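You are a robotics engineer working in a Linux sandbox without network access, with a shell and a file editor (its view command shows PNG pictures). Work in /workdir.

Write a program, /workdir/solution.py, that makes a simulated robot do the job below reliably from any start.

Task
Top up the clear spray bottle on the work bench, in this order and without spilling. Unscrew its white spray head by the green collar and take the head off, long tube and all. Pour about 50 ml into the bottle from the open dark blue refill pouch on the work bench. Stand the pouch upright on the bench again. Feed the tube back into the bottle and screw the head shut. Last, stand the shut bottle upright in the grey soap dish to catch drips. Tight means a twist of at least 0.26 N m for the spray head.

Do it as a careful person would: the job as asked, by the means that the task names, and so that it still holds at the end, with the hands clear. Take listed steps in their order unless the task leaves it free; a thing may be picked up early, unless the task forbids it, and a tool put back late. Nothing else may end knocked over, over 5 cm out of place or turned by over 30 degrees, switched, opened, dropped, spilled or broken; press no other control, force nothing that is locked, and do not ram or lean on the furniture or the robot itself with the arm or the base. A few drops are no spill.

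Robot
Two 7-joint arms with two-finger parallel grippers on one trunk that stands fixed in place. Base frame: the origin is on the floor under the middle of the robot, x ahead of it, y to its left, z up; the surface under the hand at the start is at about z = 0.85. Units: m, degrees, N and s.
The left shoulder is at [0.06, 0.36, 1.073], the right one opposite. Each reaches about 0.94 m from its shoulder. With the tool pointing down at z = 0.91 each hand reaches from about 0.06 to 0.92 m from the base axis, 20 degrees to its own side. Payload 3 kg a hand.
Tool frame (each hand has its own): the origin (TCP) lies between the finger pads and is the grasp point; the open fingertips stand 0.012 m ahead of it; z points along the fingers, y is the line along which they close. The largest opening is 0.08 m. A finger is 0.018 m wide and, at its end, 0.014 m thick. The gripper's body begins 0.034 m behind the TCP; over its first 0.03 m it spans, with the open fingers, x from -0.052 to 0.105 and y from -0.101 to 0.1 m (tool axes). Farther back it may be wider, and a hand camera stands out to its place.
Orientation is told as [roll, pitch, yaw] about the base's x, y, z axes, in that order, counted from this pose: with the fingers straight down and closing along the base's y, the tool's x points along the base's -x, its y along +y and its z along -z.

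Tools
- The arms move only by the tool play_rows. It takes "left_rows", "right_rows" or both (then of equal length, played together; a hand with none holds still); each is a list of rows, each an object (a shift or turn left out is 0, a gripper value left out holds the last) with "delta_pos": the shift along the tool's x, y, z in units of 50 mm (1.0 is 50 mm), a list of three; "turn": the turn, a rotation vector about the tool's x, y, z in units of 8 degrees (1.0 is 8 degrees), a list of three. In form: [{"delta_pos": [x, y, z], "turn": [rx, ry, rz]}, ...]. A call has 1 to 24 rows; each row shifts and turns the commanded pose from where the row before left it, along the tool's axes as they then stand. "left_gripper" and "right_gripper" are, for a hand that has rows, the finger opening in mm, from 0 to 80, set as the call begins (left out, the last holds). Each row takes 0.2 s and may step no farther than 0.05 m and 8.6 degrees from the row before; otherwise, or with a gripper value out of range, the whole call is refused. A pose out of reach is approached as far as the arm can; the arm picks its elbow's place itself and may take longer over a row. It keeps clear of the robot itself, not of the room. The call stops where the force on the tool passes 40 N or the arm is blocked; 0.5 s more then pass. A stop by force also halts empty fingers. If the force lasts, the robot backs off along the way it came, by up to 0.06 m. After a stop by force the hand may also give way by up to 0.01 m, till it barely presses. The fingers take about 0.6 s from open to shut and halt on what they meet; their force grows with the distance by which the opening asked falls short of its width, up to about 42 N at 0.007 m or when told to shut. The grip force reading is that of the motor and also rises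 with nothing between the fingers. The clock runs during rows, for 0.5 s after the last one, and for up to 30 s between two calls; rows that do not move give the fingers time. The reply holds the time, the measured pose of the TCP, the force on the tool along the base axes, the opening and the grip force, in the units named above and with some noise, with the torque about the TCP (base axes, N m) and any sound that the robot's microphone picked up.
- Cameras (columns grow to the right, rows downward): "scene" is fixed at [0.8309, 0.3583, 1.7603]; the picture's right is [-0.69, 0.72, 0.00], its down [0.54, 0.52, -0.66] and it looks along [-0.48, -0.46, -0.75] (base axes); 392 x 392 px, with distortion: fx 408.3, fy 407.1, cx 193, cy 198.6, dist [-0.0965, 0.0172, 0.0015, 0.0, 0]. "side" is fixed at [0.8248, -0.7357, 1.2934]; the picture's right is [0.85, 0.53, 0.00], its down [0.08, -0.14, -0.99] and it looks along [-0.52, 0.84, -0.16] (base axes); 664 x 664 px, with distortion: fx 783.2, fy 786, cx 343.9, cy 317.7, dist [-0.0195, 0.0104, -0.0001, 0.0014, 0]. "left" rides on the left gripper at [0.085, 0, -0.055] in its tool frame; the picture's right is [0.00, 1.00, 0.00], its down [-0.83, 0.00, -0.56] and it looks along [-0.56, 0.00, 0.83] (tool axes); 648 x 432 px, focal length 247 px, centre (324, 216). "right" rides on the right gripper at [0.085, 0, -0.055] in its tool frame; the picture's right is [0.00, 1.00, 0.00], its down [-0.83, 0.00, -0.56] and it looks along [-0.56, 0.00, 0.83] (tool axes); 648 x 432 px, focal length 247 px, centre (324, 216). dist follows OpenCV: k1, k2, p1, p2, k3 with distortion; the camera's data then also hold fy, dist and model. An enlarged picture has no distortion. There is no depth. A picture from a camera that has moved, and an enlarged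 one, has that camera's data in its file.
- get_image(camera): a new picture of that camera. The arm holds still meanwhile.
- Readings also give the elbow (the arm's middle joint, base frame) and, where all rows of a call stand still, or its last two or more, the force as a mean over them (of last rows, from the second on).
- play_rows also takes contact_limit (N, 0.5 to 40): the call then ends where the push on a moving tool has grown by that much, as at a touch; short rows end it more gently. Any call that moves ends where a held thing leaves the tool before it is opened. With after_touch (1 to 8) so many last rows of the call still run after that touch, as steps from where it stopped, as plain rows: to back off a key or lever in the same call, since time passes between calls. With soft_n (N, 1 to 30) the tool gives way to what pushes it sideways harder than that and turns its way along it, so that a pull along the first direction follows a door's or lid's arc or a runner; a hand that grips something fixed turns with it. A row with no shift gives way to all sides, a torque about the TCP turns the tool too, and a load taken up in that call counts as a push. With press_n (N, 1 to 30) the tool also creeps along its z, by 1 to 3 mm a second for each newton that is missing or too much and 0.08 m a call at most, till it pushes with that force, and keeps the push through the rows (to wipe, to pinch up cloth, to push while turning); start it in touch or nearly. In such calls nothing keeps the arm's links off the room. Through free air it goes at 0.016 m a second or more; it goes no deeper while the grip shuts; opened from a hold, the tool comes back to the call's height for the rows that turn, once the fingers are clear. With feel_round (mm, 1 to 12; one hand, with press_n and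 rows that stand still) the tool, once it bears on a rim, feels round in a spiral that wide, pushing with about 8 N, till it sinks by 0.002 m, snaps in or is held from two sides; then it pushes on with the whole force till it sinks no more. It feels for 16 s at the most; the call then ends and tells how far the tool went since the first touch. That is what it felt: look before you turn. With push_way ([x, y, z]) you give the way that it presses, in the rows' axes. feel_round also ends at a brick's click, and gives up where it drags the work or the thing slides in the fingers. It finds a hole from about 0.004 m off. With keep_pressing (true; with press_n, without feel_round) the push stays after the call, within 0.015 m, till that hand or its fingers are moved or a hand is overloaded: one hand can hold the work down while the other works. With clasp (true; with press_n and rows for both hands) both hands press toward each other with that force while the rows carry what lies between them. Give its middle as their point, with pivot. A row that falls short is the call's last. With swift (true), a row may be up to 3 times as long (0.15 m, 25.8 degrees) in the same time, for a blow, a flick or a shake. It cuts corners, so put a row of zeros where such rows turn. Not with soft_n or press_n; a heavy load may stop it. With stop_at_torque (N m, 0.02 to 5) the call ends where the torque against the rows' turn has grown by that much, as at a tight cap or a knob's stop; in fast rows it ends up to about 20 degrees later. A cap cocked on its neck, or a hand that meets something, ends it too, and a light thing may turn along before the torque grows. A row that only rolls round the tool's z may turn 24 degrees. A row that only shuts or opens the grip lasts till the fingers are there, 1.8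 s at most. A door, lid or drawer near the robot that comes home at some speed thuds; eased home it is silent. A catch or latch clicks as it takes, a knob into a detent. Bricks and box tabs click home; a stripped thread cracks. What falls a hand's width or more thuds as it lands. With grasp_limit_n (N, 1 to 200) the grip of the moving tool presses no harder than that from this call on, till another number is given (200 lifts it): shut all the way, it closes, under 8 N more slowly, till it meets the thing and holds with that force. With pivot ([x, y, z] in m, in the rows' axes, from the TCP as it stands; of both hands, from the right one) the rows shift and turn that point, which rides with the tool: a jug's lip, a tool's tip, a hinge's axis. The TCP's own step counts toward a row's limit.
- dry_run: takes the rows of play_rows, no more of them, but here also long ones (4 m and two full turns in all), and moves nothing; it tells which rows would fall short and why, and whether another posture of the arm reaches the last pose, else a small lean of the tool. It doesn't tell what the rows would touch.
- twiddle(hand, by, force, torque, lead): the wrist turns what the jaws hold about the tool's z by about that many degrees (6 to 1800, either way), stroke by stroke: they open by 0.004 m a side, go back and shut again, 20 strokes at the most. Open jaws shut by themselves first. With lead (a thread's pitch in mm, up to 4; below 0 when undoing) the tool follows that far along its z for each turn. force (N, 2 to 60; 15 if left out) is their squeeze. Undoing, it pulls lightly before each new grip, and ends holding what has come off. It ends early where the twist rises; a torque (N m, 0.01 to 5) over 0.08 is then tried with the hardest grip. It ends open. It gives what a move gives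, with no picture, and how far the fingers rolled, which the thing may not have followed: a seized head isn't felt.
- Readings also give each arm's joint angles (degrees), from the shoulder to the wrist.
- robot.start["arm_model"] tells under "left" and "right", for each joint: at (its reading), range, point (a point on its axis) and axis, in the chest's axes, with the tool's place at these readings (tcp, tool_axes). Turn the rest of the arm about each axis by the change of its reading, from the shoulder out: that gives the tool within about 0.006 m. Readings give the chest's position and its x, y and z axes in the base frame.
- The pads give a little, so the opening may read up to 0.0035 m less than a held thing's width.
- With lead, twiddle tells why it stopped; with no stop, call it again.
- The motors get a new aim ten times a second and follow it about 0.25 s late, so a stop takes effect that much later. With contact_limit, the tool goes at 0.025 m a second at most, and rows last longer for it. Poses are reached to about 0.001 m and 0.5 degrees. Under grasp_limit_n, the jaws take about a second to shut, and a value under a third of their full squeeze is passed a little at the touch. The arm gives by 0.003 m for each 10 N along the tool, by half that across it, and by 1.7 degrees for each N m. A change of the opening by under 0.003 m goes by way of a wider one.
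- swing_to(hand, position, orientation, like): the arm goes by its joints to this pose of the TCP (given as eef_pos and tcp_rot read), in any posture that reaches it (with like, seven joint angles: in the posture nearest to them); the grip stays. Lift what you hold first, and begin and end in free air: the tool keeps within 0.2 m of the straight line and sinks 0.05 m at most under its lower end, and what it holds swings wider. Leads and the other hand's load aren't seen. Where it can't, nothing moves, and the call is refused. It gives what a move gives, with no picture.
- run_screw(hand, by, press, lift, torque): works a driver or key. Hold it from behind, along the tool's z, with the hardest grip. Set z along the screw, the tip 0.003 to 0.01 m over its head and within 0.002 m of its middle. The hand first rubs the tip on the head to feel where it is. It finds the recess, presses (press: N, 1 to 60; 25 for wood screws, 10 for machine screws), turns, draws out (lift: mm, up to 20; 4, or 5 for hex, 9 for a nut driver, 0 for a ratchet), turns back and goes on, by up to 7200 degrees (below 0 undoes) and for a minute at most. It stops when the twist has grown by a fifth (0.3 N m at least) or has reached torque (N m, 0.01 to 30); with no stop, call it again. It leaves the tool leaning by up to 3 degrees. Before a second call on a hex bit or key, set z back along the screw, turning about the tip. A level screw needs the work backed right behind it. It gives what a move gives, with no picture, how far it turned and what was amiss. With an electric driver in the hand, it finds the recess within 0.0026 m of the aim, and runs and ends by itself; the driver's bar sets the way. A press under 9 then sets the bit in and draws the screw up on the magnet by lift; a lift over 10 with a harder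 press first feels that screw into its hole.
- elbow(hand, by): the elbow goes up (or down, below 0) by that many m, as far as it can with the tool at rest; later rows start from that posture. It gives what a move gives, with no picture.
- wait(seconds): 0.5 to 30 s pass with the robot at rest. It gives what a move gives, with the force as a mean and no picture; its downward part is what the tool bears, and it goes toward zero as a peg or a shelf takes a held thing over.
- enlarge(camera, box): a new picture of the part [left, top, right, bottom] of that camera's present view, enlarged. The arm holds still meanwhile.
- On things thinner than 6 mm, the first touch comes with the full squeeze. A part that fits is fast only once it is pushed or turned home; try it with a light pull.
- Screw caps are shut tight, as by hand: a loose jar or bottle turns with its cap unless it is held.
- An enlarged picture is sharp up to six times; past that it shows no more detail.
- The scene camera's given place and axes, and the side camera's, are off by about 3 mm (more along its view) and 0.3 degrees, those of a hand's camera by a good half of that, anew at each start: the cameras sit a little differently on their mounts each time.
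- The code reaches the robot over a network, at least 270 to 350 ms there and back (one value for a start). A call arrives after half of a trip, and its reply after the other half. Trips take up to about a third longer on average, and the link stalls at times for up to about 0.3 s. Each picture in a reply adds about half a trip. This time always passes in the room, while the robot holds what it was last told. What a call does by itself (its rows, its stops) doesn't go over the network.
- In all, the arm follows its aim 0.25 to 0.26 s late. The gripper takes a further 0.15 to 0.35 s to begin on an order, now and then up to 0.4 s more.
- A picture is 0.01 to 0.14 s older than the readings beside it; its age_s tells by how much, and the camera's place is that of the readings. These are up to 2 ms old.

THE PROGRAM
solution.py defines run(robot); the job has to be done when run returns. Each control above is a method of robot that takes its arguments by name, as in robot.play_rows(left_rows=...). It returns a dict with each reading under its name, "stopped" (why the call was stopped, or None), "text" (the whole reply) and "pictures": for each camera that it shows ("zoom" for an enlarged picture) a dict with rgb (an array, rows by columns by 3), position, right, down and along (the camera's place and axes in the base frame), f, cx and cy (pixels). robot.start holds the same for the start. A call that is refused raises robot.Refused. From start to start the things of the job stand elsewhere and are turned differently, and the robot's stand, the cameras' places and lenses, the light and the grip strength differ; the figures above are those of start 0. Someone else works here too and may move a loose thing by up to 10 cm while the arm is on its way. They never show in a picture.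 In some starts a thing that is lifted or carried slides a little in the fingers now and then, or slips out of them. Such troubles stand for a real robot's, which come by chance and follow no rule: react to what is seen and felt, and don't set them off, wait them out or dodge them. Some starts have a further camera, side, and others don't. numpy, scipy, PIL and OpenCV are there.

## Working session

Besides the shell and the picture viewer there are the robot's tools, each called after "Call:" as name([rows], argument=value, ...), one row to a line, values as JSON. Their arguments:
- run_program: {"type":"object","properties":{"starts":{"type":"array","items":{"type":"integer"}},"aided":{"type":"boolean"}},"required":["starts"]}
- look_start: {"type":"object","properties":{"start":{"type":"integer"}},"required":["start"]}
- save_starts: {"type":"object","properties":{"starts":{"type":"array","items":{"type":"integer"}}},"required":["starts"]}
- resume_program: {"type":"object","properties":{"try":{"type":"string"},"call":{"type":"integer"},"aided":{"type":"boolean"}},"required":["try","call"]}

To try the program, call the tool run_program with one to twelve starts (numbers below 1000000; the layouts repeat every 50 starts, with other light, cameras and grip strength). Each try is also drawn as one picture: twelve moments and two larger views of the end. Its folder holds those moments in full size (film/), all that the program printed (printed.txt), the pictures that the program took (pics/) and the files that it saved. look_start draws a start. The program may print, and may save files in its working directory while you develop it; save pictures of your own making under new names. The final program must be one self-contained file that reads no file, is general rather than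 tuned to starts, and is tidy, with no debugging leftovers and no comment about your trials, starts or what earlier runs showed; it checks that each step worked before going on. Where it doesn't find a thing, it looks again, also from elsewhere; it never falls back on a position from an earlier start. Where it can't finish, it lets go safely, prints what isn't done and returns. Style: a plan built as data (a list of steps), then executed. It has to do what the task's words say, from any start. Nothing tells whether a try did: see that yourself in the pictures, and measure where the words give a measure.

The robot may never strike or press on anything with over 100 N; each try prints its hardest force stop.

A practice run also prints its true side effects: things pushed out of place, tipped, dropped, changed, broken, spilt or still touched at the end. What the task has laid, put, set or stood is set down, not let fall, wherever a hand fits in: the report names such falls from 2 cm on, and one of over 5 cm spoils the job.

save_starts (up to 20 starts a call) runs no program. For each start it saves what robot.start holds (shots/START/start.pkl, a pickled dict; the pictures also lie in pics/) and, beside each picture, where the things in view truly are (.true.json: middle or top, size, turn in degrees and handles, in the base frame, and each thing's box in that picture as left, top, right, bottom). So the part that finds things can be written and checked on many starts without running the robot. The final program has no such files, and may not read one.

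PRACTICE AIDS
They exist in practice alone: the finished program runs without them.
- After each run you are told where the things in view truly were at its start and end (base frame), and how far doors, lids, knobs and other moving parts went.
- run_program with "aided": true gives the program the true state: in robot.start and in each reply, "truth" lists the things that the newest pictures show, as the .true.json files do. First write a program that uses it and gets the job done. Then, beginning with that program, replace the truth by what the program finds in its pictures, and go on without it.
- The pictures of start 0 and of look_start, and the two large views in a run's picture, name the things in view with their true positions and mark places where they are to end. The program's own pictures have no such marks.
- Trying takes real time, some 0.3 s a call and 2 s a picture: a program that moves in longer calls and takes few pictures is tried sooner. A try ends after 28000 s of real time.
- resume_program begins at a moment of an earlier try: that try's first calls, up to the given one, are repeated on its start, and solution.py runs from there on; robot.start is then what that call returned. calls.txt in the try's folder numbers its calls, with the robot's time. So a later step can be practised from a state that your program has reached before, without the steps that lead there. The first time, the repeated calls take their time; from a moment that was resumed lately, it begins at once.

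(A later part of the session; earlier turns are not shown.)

View /workdir/tmp/m.png

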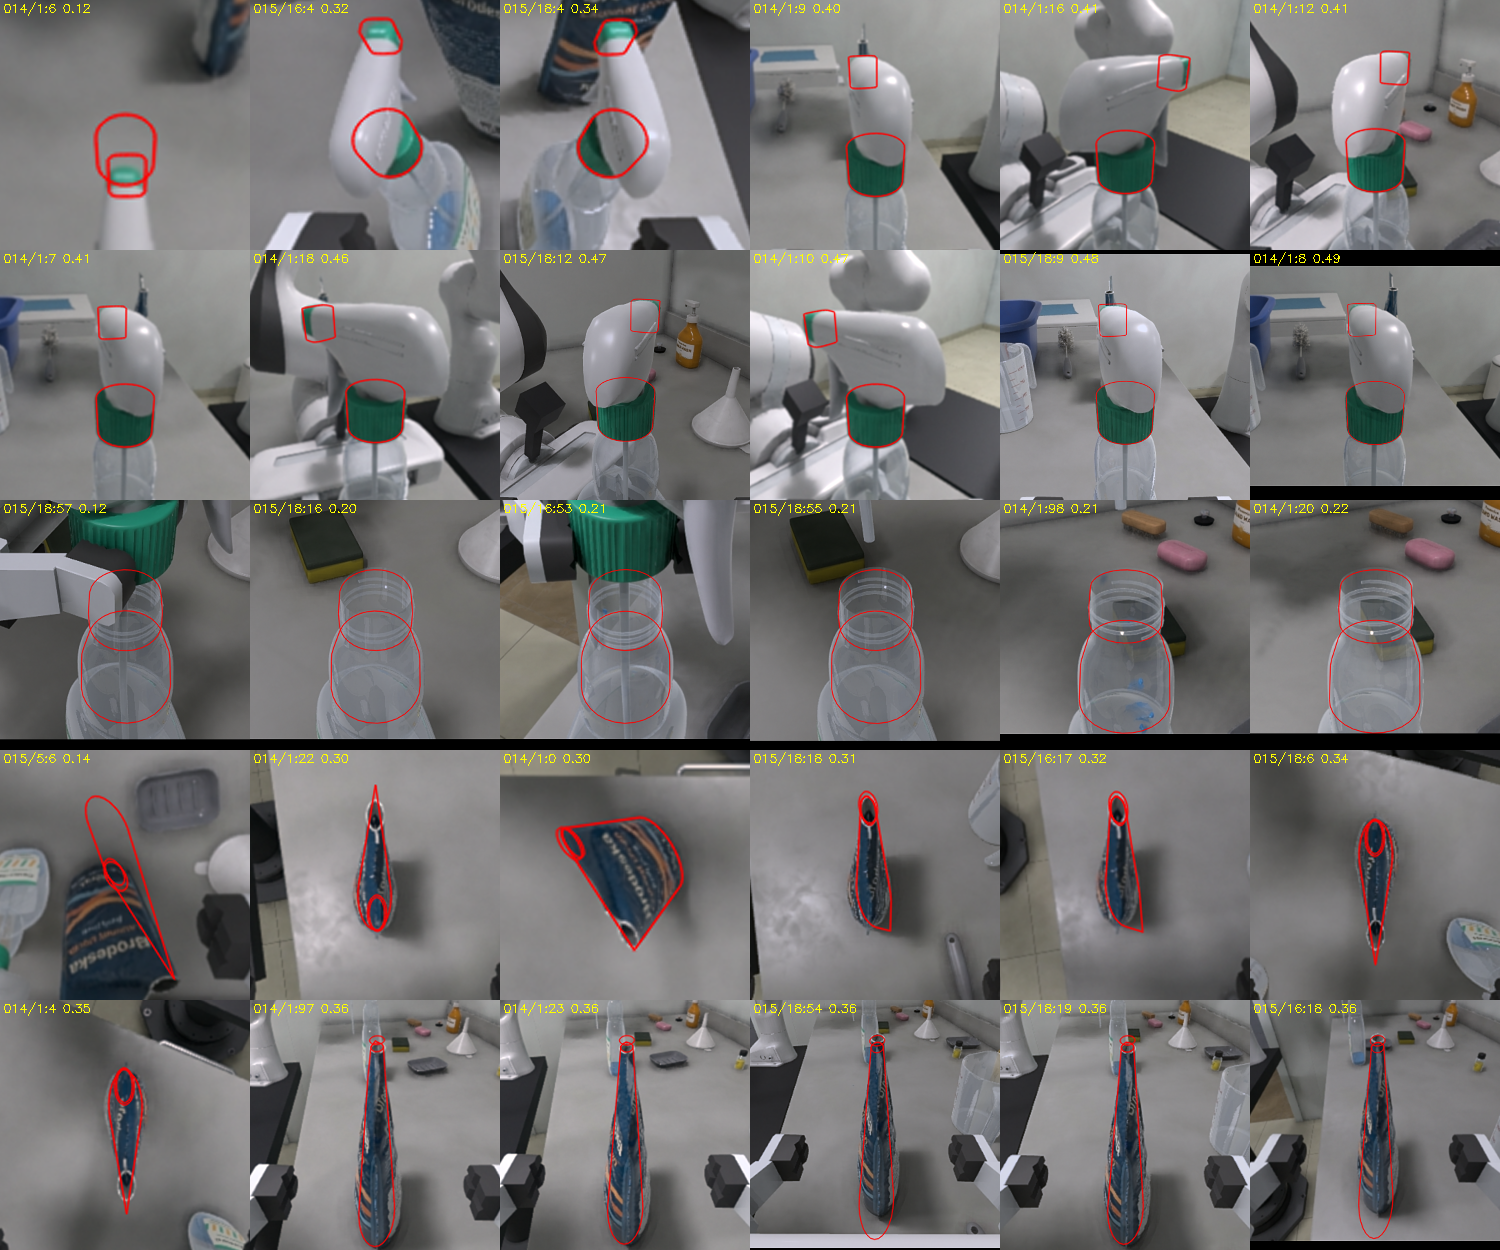

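```bash
cd /workdir && ls -la . dev runs | head -120 && cat dev/p1_base.py dev/p2_core.py
```

```text
.:
total 80
drwxr-xr-x  9 agent agent  4096 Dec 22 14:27 .
drwxr-xr-x 22 root  root   4096 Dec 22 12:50 ..
drwxr-xr-x  2 agent agent  4096 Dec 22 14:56 __pycache__
drwxr-xr-x  2 agent agent  4096 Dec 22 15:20 dev
drwxr-xr-x  2 agent agent  4096 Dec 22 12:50 pics
drwxr-xr-x 18 agent agent  4096 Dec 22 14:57 runs
drwxr-xr-x 42 agent agent  4096 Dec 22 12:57 shots
-rw-r--r--  1 agent agent 39751 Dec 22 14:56 solution.py
drwxr-xr-x  3 agent agent  4096 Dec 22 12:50 start0
drwxr-xr-x  2 agent agent  4096 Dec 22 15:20 tmp

dev:
total 116
drwxr-xr-x 2 agent agent  4096 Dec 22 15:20 .
drwxr-xr-x 9 agent agent  4096 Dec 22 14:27 ..
-rw-r--r-- 1 agent agent  2135 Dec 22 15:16 data.py
-rw-r--r-- 1 agent agent   356 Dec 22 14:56 ed.py
-rw-r--r-- 1 agent agent  7875 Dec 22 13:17 lib.py
-rwxr-xr-x 1 agent agent    61 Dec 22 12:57 mk.sh
-rw-r--r-- 1 agent agent   730 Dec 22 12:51 mont.py
-rw-r--r-- 1 agent agent  2605 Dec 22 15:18 p1_base.py
-rw-r--r-- 1 agent agent  5929 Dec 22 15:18 p2_core.py
-rw-r--r-- 1 agent agent  5258 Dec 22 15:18 p2_find.py
-rw-r--r-- 1 agent agent  5979 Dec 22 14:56 p3_rig.py
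-rw-r--r-- 1 agent agent 21633 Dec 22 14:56 p4_job.py
-rwxr-xr-x 1 agent agent   305 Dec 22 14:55 pm.sh
-rw-r--r-- 1 agent agent   912 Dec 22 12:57 reach.py
-rw-r--r-- 1 agent agent   774 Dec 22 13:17 reach2.py
-rw-r--r-- 1 agent agent  1245 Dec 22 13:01 rect.py
-rw-r--r-- 1 agent agent  3979 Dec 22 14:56 shim_truth.py
-rw-r--r-- 1 agent agent   619 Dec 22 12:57 summ.py
-rw-r--r-- 1 agent agent  1415 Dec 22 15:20 t_find.py
-rw-r--r-- 1 agent agent  1693 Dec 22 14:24 t_pad.py

runs:
total 72
drwxr-xr-x 18 agent agent 4096 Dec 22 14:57 .
drwxr-xr-x  9 agent agent 4096 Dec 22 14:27 ..
drwxr-xr-x  4 agent agent 4096 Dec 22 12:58 003_start0
drwxr-xr-x  4 agent agent 4096 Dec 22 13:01 004_start0
drwxr-xr-x  4 agent agent 4096 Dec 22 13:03 005_start34
drwxr-xr-x  4 agent agent 4096 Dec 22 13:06 006_start34
drwxr-xr-x  4 agent agent 4096 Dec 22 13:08 007_start34
drwxr-xr-x  4 agent agent 4096 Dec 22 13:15 008_start34
drwxr-xr-x  4 agent agent 4096 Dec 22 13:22 009_start34
drwxr-xr-x  4 agent agent 4096 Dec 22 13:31 010_start34
drwxr-xr-x  4 agent agent 4096 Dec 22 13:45 011_start30
drwxr-xr-x  4 agent agent 4096 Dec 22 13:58 012_start34
drwxr-xr-x  4 agent agent 4096 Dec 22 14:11 013_start34
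drwxr-xr-x  4 agent agent 4096 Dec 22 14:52 014_start1
drwxr-xr-x  4 agent agent 4096 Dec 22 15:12 015_start16
drwxr-xr-x  4 agent agent 4096 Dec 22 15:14 015_start18
drwxr-xr-x  4 agent agent 4096 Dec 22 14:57 015_start37
drwxr-xr-x  4 agent agent 4096 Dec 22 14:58 015_start5
"""Top up a spray bottle from a refill pouch with a two-armed robot.

Units are metres, degrees and newtons, and heights count from the bench top.
A hand's pose is [x, y, z, heading, dip]: the fingers point along the heading,
tipped down by the dip, and close along a level line. The job is the list PLAN
at the end of this file.
"""
from typing import NamedTuple

import cv2
import numpy as np
from numpy.linalg import norm
from scipy import ndimage, optimize
from scipy.spatial.transform import Rotation

BENCH = 0.85
UP = np.array([0.0, 0.0, 1.0])

# The spray bottle and its head.
COLLAR_HEIGHT = 0.229
MOUTH_HEIGHT = 0.238
TUBE_LENGTH = 0.217        # from the collar's middle
TUBE_BEND = 0.008          # of the tip, toward the nozzle
THREAD_PITCH = 0.0032

# The pouch, as (distance from its middle toward its mouth, height).
POUCH_LIP = (0.063, 0.233)
POUR_PINCH = (-0.043, 0.232)
LIFT_PINCH = (0.0, 0.235)

DISH_FLOOR = 0.009

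# Paces, as shares of the longest row that the robot takes.
FREE, CARRY, CLOSE, CREEP = 0.9, 0.45, 0.22, 0.04

HANDS = ("left", "right")
OTHER = {"left": "right", "right": "left"}
INWARD = {"left": -90.0, "right": 90.0}
SAFE_HEIGHT = 0.40


class Trouble(Exception):
    """A step did not work."""


# ---------------------------------------------------------------- geometry

def toward(heading):
    """The level unit vector (x, y) of a heading."""
    return np.array([np.cos(np.radians(heading)), np.sin(np.radians(heading))])


def heading_of(vector):
    return np.degrees(np.arctan2(vector[1], vector[0]))


def wrap(angle, period=360.0):
    return (angle + period / 2) % period - period / 2


def point(place, height):
    return np.array([place[0], place[1], BENCH + height])


def tool_axes(heading, dip):
    along = np.r_[toward(heading) * np.cos(np.radians(dip)), -np.sin(np.radians(dip))]
    across = np.r_[toward(heading - 90), 0.0]
    return np.column_stack([np.cross(across, along), across, along])


def pose(place, height, heading, dip=0.0, back=0.0):
    """A hand's pose over a place, or `back` short of it."""
    return np.r_[point(place[:2] - back * toward(heading), height), heading, dip]


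def shifted(start, by=(0.0, 0.0), up=0.0):
    return start + np.r_[by, up, 0.0, 0.0]


def arc(start, centre, angle, rise=0.0):
    """The poses of a hand that swings round an upright axis."""
    reach = start[:2] - centre[:2]
    return [np.r_[centre[:2] + norm(reach) * toward(heading_of(reach) + share * angle),
                  start[2] + share * rise, start[3] + share * angle, start[4]]
            for share in np.linspace(0, 1, 17)[1:]]


# ---------------------------------------------------------------- pictures

def ramp(value, low, high):
    return np.clip((value - low) / (high - low), 0, 1)


class View:
    """One picture with its camera, and maps of what its pixels look like."""

    def __init__(self, picture, balance, offset):
        self.axes = np.array([picture["right"], picture["down"], picture["along"]])
        self.position = picture["position"] + offset @ self.axes
        self.focal = picture["f"]
        self.centre = np.array([picture["cx"], picture["cy"]]) - 0.5
        self.rgb = cv2.GaussianBlur(np.float32(picture["rgb"] * balance), (0, 0), 0.6)
        self.maps = {}

    def feature(self, name):
        hue, saturation, value = cv2.split(cv2.cvtColor(self.rgb + 0.03, cv2.COLOR_RGB2HSV))
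        if name == "light":
            return np.log(self.rgb[..., 0] + 0.1)
        if name == "dark":
            return ramp(value, 0.75, 0.35)
        if name == "green":
            return ramp(abs(hue - 160), 28, 16) * ramp(saturation, 0.15, 0.6)
        if name == "blue":
            return ramp(abs(hue - 204), 20, 12) * ramp(saturation, 0.1, 0.35)
        if name == "bare":
            levels = cv2.GaussianBlur(np.log(self.rgb + 0.1), (0, 0), 0.8)
            edges = np.hypot(*np.gradient(levels, axis=(0, 1))).max(axis=2) > 0.03
            busy = np.uint8(edges | (saturation > 0.3))
            return 1 - np.float32(cv2.morphologyEx(busy, cv2.MORPH_CLOSE, np.ones((11, 11))))
        # Clear plastic and the grey dish are a shade bluer than the bench and the walls.
        tint = cv2.GaussianBlur(self.rgb[..., 2] - self.rgb[..., 0], (0, 0), 0.8)
        if name == "clear":
            return ramp(tint - np.median(tint), -0.03, 0.17)
        ground = cv2.medianBlur(np.uint8(255 * ramp(tint, -0.2, 0.2)), 121) / 255 * 0.4 - 0.2
        return np.float32(ramp((tint - ground) / value, 0.015, 0.075) * ramp(saturation, 0.3, 0.2))

    def blurred(self, name, blur):
        if (name, blur) not in self.maps:
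            self.maps[name, blur] = (cv2.GaussianBlur(self.blurred(name, 0), (0, 0), blur)
                                     if blur else self.feature(name))
        return self.maps[name, blur]

    def project(self, points):
        local = (points - self.position) @ self.axes.T
        return self.centre + self.focal * local[..., :2] / np.maximum(local[..., 2:], 0.01)

    def pixels(self, length, at):
        """Roughly how many pixels a length covers at a point, and at least one."""
        count = length * self.focal / max((at - self.position) @ self.axes[2], 0.05)
        return 2 ** (round(2 * np.log2(np.clip(count, 1, 45))) / 2)

    def read(self, name, pixels, blur=0, outside="nearest"):
        return ndimage.map_coordinates(self.blurred(name, blur), [pixels[..., 1], pixels[..., 0]],
                                       order=1, mode=outside)

    def contrast(self, name, shape, slack):
        """How much more of a feature lies inside a convex shape's outline than outside, all round."""
        reach = self.pixels(slack, shape[0])
        corners = cv2.convexHull(np.float32(self.project(shape)))[:, 0]
        sides = np.roll(corners, -1, axis=0) - corners
        lengths = norm(sides, axis=1) + 1e-6
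        ends = np.cumsum(lengths)
        along = (np.arange(120) + 0.5) / 120 * ends[-1]
        side = np.searchsorted(ends, along)
        ahead = (sides / lengths[:, None])[side]
        spots = corners[side] + ahead * (along - (ends - lengths)[side])[:, None]
        out = reach * ahead[:, ::-1] * [1, -1]
        inner, outer = self.read(name, np.stack([spots - out, spots + out]), 0.6 * reach)
        return (inner - outer) * np.all((spots > 0) & (spots < self.rgb.shape[1::-1]), axis=1)


def refine(score, guess, freedom, slacks):
    """Climb to the best score(values, slack), with less and less slack; give values and score."""
    values = np.array(guess, float)
    for slack in slacks:
        steps = slack * np.diag(freedom)[np.flatnonzero(freedom)]
        simplex = np.vstack([np.zeros(len(steps)), np.eye(len(steps))])
        best = optimize.minimize(
            lambda change: -score(values + change @ steps, slack), simplex[0], method="Nelder-Mead",
            options={"initial_simplex": simplex, "xatol": 0.06, "fatol": 1, "maxfev": 250})
        values = values + best.x @ steps
    return values, -best.fun


# The corners of a wide open finger's dark pad, in the tool's axes.
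PAD = np.array([[5, 51.4, 12.4], [5, 40.8, 12.4], [-7, 40.2, 12], [-13, 42, -2.9],
                [-13, 50.3, -3.5], [5, 51.4, -2.5]]) / 1000


class Camera:
    """A hand's camera: its colour cast and its true seat, both taken from its first picture."""

    def __init__(self, picture, tool, axes):
        self.balance = 1 / np.median(picture["rgb"].reshape(-1, 3), axis=0)
        in_tool = {key: axes.T @ picture[key] for key in ("right", "down", "along")}
        in_tool["position"] = axes.T @ (picture["position"] - tool)
        self.mount = View({**picture, **in_tool}, self.balance, np.zeros(3))

        def score(offset, slack):
            return sum(self.mount.contrast("dark", pad - offset @ self.mount.axes, slack).mean()
                       for pad in (PAD, PAD * [1, -1, 1]))

        self.offset, self.fit = refine(score, np.zeros(3), [1, 1, 1], (0.0015, 0.0005))

    def view(self, picture):
        return View(picture, self.balance, self.offset)

    def box(self, at, span):
        """The part of the picture that shows `span` to all sides of a point in the tool's axes."""
        size = np.array(self.mount.rgb.shape[1::-1])
        depth = max((at - self.mount.position) @ self.mount.axes[2], 0.05)
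        half = size / 2 * np.clip(2 * span * self.mount.focal / depth / size[1], 1 / 6, 0.9)
        middle = np.clip(self.mount.project(at), half, size - half)
        return [int(edge) for edge in np.r_[middle - half, middle + half]]
```

```bash
cd /workdir && cat dev/p2_find.py dev/p3_rig.py
```

```text
# ---------------------------------------------------------------- finding things

def millimetres(*points):
    return np.vstack(points) / 1000


def oval(long, wide, height, middle=0, squareness=2):
    """Points round a level oval with these half axes."""
    angles = np.radians(np.arange(0, 360, 12))
    circle = np.column_stack([np.cos(angles), np.sin(angles)])
    outline = circle / norm(circle, squareness, axis=1, keepdims=True) * [long, wide]
    return np.column_stack([outline + [middle, 0], np.full(len(angles), height)])


def placed(points, thing):
    """A thing's own points in the base frame. A thing is (x, y, heading, lift off the bench)."""
    cos, sin = toward(thing[2])
    return points @ np.array([[cos, sin, 0], [-sin, cos, 0], [0, 0, 1]]) + point(thing, thing[3])


class Model(NamedTuple):
    """How a thing looks. Probes and parts are lists of (feature, points, weight)."""
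    name: str
    probes: list    # spots that show a feature (or lack it), for the rough search
    parts: list     # convex shapes whose outlines stand out, for the fit
    freedom: tuple  # how far the fit steps in x, y, heading and lift for each metre of slack
    slacks: tuple
    least: float    # the lowest score that counts as seen


COLLAR_SHAPE = millimetres(oval(17, 17, 217), oval(17, 17, 241))
NOZZLE_SHAPE = millimetres(oval(6, 9, 262, 49, 4), oval(6, 9, 280, 49, 4))
POUCH_MOUTH = oval(14, 6.8, 233, 48)

HEAD = Model(
    "spray head",
    probes=[("green", millimetres(oval(12, 12, 224)[::6]), 1), ("green", millimetres([50, 0, 272]), 0.7)],
    parts=[("green", COLLAR_SHAPE, 1), ("green", NOZZLE_SHAPE, 0.5)],
    freedom=(1, 1, 1000, 0.5), slacks=(0.005, 0.002, 0.0007), least=0.25)

POUCH = Model(
    "pouch",
    probes=[("blue", millimetres([[u, 0, h] for u in (-45, 0, 45) for h in (135, 205)]), 1),
            ("blue", millimetres([[u, 0, 190] for u in (-85, 85)], [[u, 0, 280] for u in (-30, 30)]), -0.6)],
    parts=[("blue", millimetres([-62, 0, 251], [17, 0, 250], POUCH_MOUTH, oval(56, 27, 0)), 1),
           ("light", millimetres(POUCH_MOUTH), -0.15), ("blue", millimetres(oval(15, 8, 241, 48)), -0.0)],
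    freedom=(1, 1, 800, 0), slacks=(0.008, 0.003, 0.0015), least=0.25)

DISH_SHAPE = millimetres(oval(62, 45, 24, 0, 4.5), oval(52, 35, 0, 0, 4.5))
DISH = Model(
    "soap dish",
    probes=[("slate", millimetres(oval(48, 31, 18, 0, 4)[::3], [0, 0, 10]), 1),
            ("slate", millimetres(oval(78, 60, 18, 0, 4)[::3]), -0.7)],
    parts=[("slate", DISH_SHAPE, 1), ("light", DISH_SHAPE, -0.4)],
    freedom=(1, 1, 1000, 0), slacks=(0.008, 0.004), least=0.3)

NECK = Model(
    "open bottle",
    probes=[("clear", millimetres([[0, 0, h] for h in (190, 205, 220, 232)]), 1),
            ("clear", millimetres(oval(26, 26, 244)[::3]), -1)],
    parts=[("clear", millimetres(oval(13.3, 13.3, 238), oval(14.3, 14.3, 229), oval(14.3, 14.3, 222)), 1),
           ("clear", millimetres(oval(15.5, 15.5, 212), oval(19, 19, 200), oval(20.5, 20.5, 180)), 0.5)],
    freedom=(1, 1, 0, 0), slacks=(0.005, 0.002, 0.0007), least=0.15)


def likely_places(model, views, near):
    """Scan the bench, or the part of it round `near`, for a few distinct likely places of a thing."""
    low, high = ((0.2, -0.6), (1.05, 0.6)) if near is None else (near[:2] - 0.15, near[:2] + 0.15)
    cells = np.mgrid[low[0]:high[0]:0.01, low[1]:high[1]:0.01, 0:1].reshape(3, -1).T
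    lift = 0.0 if near is None else near[3]
    places, scores = [], []
    for heading in range(0, 360, 20) if model.freedom[2] else [near[2]]:
        score = 0
        for feature, points, weight in model.probes:
            spots = cells[:, None] + placed(points, (0, 0, heading, lift))
            for view in views:
                blur = view.pixels(0.005, spots.mean(axis=(0, 1)))
                score = score + weight * view.read(feature, view.project(spots), blur, "constant").mean(axis=1)
        places.append(np.column_stack([cells[:, :2], np.tile([heading, lift], (len(cells), 1))]))
        scores.append(score)
    places, scores = np.vstack(places), np.concatenate(scores)
    for _ in range(5):
        best = places[scores.argmax()]
        yield best
        scores[(norm(places[:, :2] - best[:2], axis=1) < 0.04) & (abs(wrap(places[:, 2] - best[2])) < 100)] = -np.inf


def locate(model, views, near=None):
    """Find a thing in the views as (x, y, heading, lift), or give None."""
    def by_view(thing, slack):
        return [sum(weight * view.contrast(feature, placed(points, thing), slack).mean()
                    for feature, points, weight in model.parts) for view in views]

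    def score(thing, slack):
        doubt = 0.01 * ((thing[3] - (0 if near is None else near[3])) / 0.004) ** 2
        if near is not None:
            doubt += 0.02 * min(1, abs(wrap(thing[2] - near[2])) / 30)
        return np.mean(by_view(thing, slack)) - doubt

    seeds = list(likely_places(model, views, near)) + ([] if near is None else [near])
    thing = max((refine(score, seed, model.freedom, model.slacks) for seed in seeds), key=lambda fit: fit[1])[0]
    best_half = np.sort(by_view(thing, model.slacks[-1]))[len(views) // 2:]
    locate.last = thing, best_half.mean()
    return thing if best_half.mean() >= model.least else None


# ---------------------------------------------------------------- the robot

class Rig:
    """Moves the hands through poses, and reads their senses."""

    def __init__(self, robot):
        self.robot = robot
        self.state = robot.start
        self.pose = {hand: np.r_[0, 0, 0, 2 * INWARD[hand], 90] for hand in HANDS}
        self.axes = {}
        self.camera = {}
        for hand in HANDS:
            self.sync(hand)
            self.camera[hand] = Camera(robot.start["pictures"][hand], *self.measured(hand))

    def measured(self, hand):
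        turn = Rotation.from_euler("xyz", self.state[hand + "_tcp_rot"], degrees=True)
        return np.array(self.state[hand + "_eef_pos"]), turn.as_matrix() * [-1, 1, -1]

    def sync(self, hand):
        """Take the measured pose as the one that the next rows start from."""
        position, axes = self.measured(hand)
        heading = self.pose[hand][3] + wrap(heading_of(axes[:, 1]) + 90 - self.pose[hand][3])
        dip = heading_of([axes[:2, 2] @ toward(heading), -axes[2, 2]])
        self.pose[hand], self.axes[hand] = np.r_[position, heading, dip], axes

    def rows(self, hand, poses):
        position, axes = self.pose[hand][:3], self.axes[hand]
        rows = []
        for goal in poses:
            goal_axes = tool_axes(*goal[3:])
            turn = Rotation.from_matrix(axes.T @ goal_axes).as_rotvec(degrees=True)
            rows.append({"delta_pos": (axes.T @ (goal[:3] - position) / 0.05).tolist(),
                         "turn": (turn / 8).tolist()})
            position, axes = goal[:3], goal_axes
        return rows

    def play(self, ways, pace, **options):
        """Move hands together through their lists of poses; tell why they stopped early."""
        ways = {hand: np.vstack([self.pose[hand], way]) for hand, way in ways.items()}
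        legs = np.diff(np.stack(list(ways.values())), axis=1)
        effort = np.maximum(norm(legs[..., :3], axis=2) / 0.05, norm(legs[..., 3:], axis=2) / 8.6)
        marks = np.r_[0, np.cumsum(effort.max(axis=0) / pace + 1e-6)]
        cuts = np.linspace(0, marks[-1], int(marks[-1] / 22) + 2)
        for begin, end in zip(cuts, cuts[1:]):
            count = np.arange(1, int(end - begin) + 4)
            eased = np.cumsum(np.minimum(3, np.minimum(count, count[::-1])))
            times = begin + (end - begin) * eased / eased[-1]
            poses = {hand: np.column_stack([np.interp(times, marks, part) for part in way.T])
                     for hand, way in ways.items()}
            rows = {hand + "_rows": self.rows(hand, poses[hand]) for hand in ways}
            self.state = self.robot.play_rows(**rows, **options)
            if self.state["stopped"]:
                for hand in ways:
                    self.sync(hand)
                return self.state["stopped"]
            for hand in ways:
                self.arrive(hand, poses[hand][-1])
        return None

    def arrive(self, hand, goal):
        """Note that a hand is at its goal; when it is unloaded, learn from how it misses it."""
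        position, axes = self.measured(hand)
        if norm(position - goal[:3]) > 0.012:
            self.sync(hand)
            raise Trouble(f"the {hand} hand cannot reach its goal")
        share = 0.2 if norm(self.state[hand + "_wrist_force"]) < 2 else 0.0
        self.pose[hand] = goal + np.r_[share * (position - goal[:3]), 0, 0]
        self.axes[hand] = Rotation.from_matrix([tool_axes(*goal[3:]), axes]).mean([1 - share, share]).as_matrix()

    def move_both(self, ways, pace=FREE, **options):
        stopped = self.play(ways, pace, **options)
        if stopped:
            raise Trouble(f"a move was stopped: {stopped}")

    def move(self, hand, *way, pace=FREE, opening=None):
        self.move_both({hand: way}, pace, **({} if opening is None else {hand + "_gripper": opening}))

    def travel(self, hand, goal):
        """Go to a pose; unless it is close by, over the top of all that stands on the bench."""
        here = self.pose[hand]
        if norm(goal[:2] - here[:2]) > 0.025 or abs(goal[3] - here[3]) > 15:
            over = [shifted(end, up=max(0, BENCH + SAFE_HEIGHT - end[2])) for end in (here, goal)]
            self.move(hand, *over, goal)
        elif norm(goal[:3] - here[:3]) > 0.003 or norm(goal[3:] - here[3:]) > 1:
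            self.move(hand, goal)

    def lower(self, hand, height, force=2.5):
        """Sink until something bears the hand or its load; tell whether that came about."""
        goal = self.pose[hand].copy()
        goal[2] = BENCH + height
        return bool(self.play({hand: [goal]}, CREEP, contact_limit=force))

    def reaches(self, hand, *way):
        reply = self.robot.dry_run(**{hand + "_rows": self.rows(hand, way)})
        return "every row is in reach" in reply["text"]

    def grip(self, hand, opening, force=200):
        """Set the fingers' opening in millimetres; give the width that they halt at."""
        self.state = self.robot.play_rows(
            **{hand + "_rows": [{}] * 2, hand + "_gripper": opening}, grasp_limit_n=force)
        return self.width(hand)

    def width(self, hand):
        return self.state[hand + "_width"]

    def feel(self, hand, count=1):
        """The mean force and torque on a resting hand."""
        readings = []
        for _ in range(count):
            self.state = self.robot.wait(seconds=0.5)
            readings.append([self.state[hand + "_mean force"], self.state[hand + "_torque"]])
        return np.mean(readings, axis=0)

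    def look(self, hand, at=None, span=0.05):
        """A view from a hand: the whole picture, or enlarged to `span` round a point."""
        camera = self.camera[hand]
        if at is None:
            return camera.view(self.robot.get_image(camera=hand)["pictures"][hand])
        position, axes = self.measured(hand)
        box = camera.box(axes.T @ (at - position), span)
        return camera.view(self.robot.enlarge(camera=hand, box=box)["pictures"]["zoom"])
```

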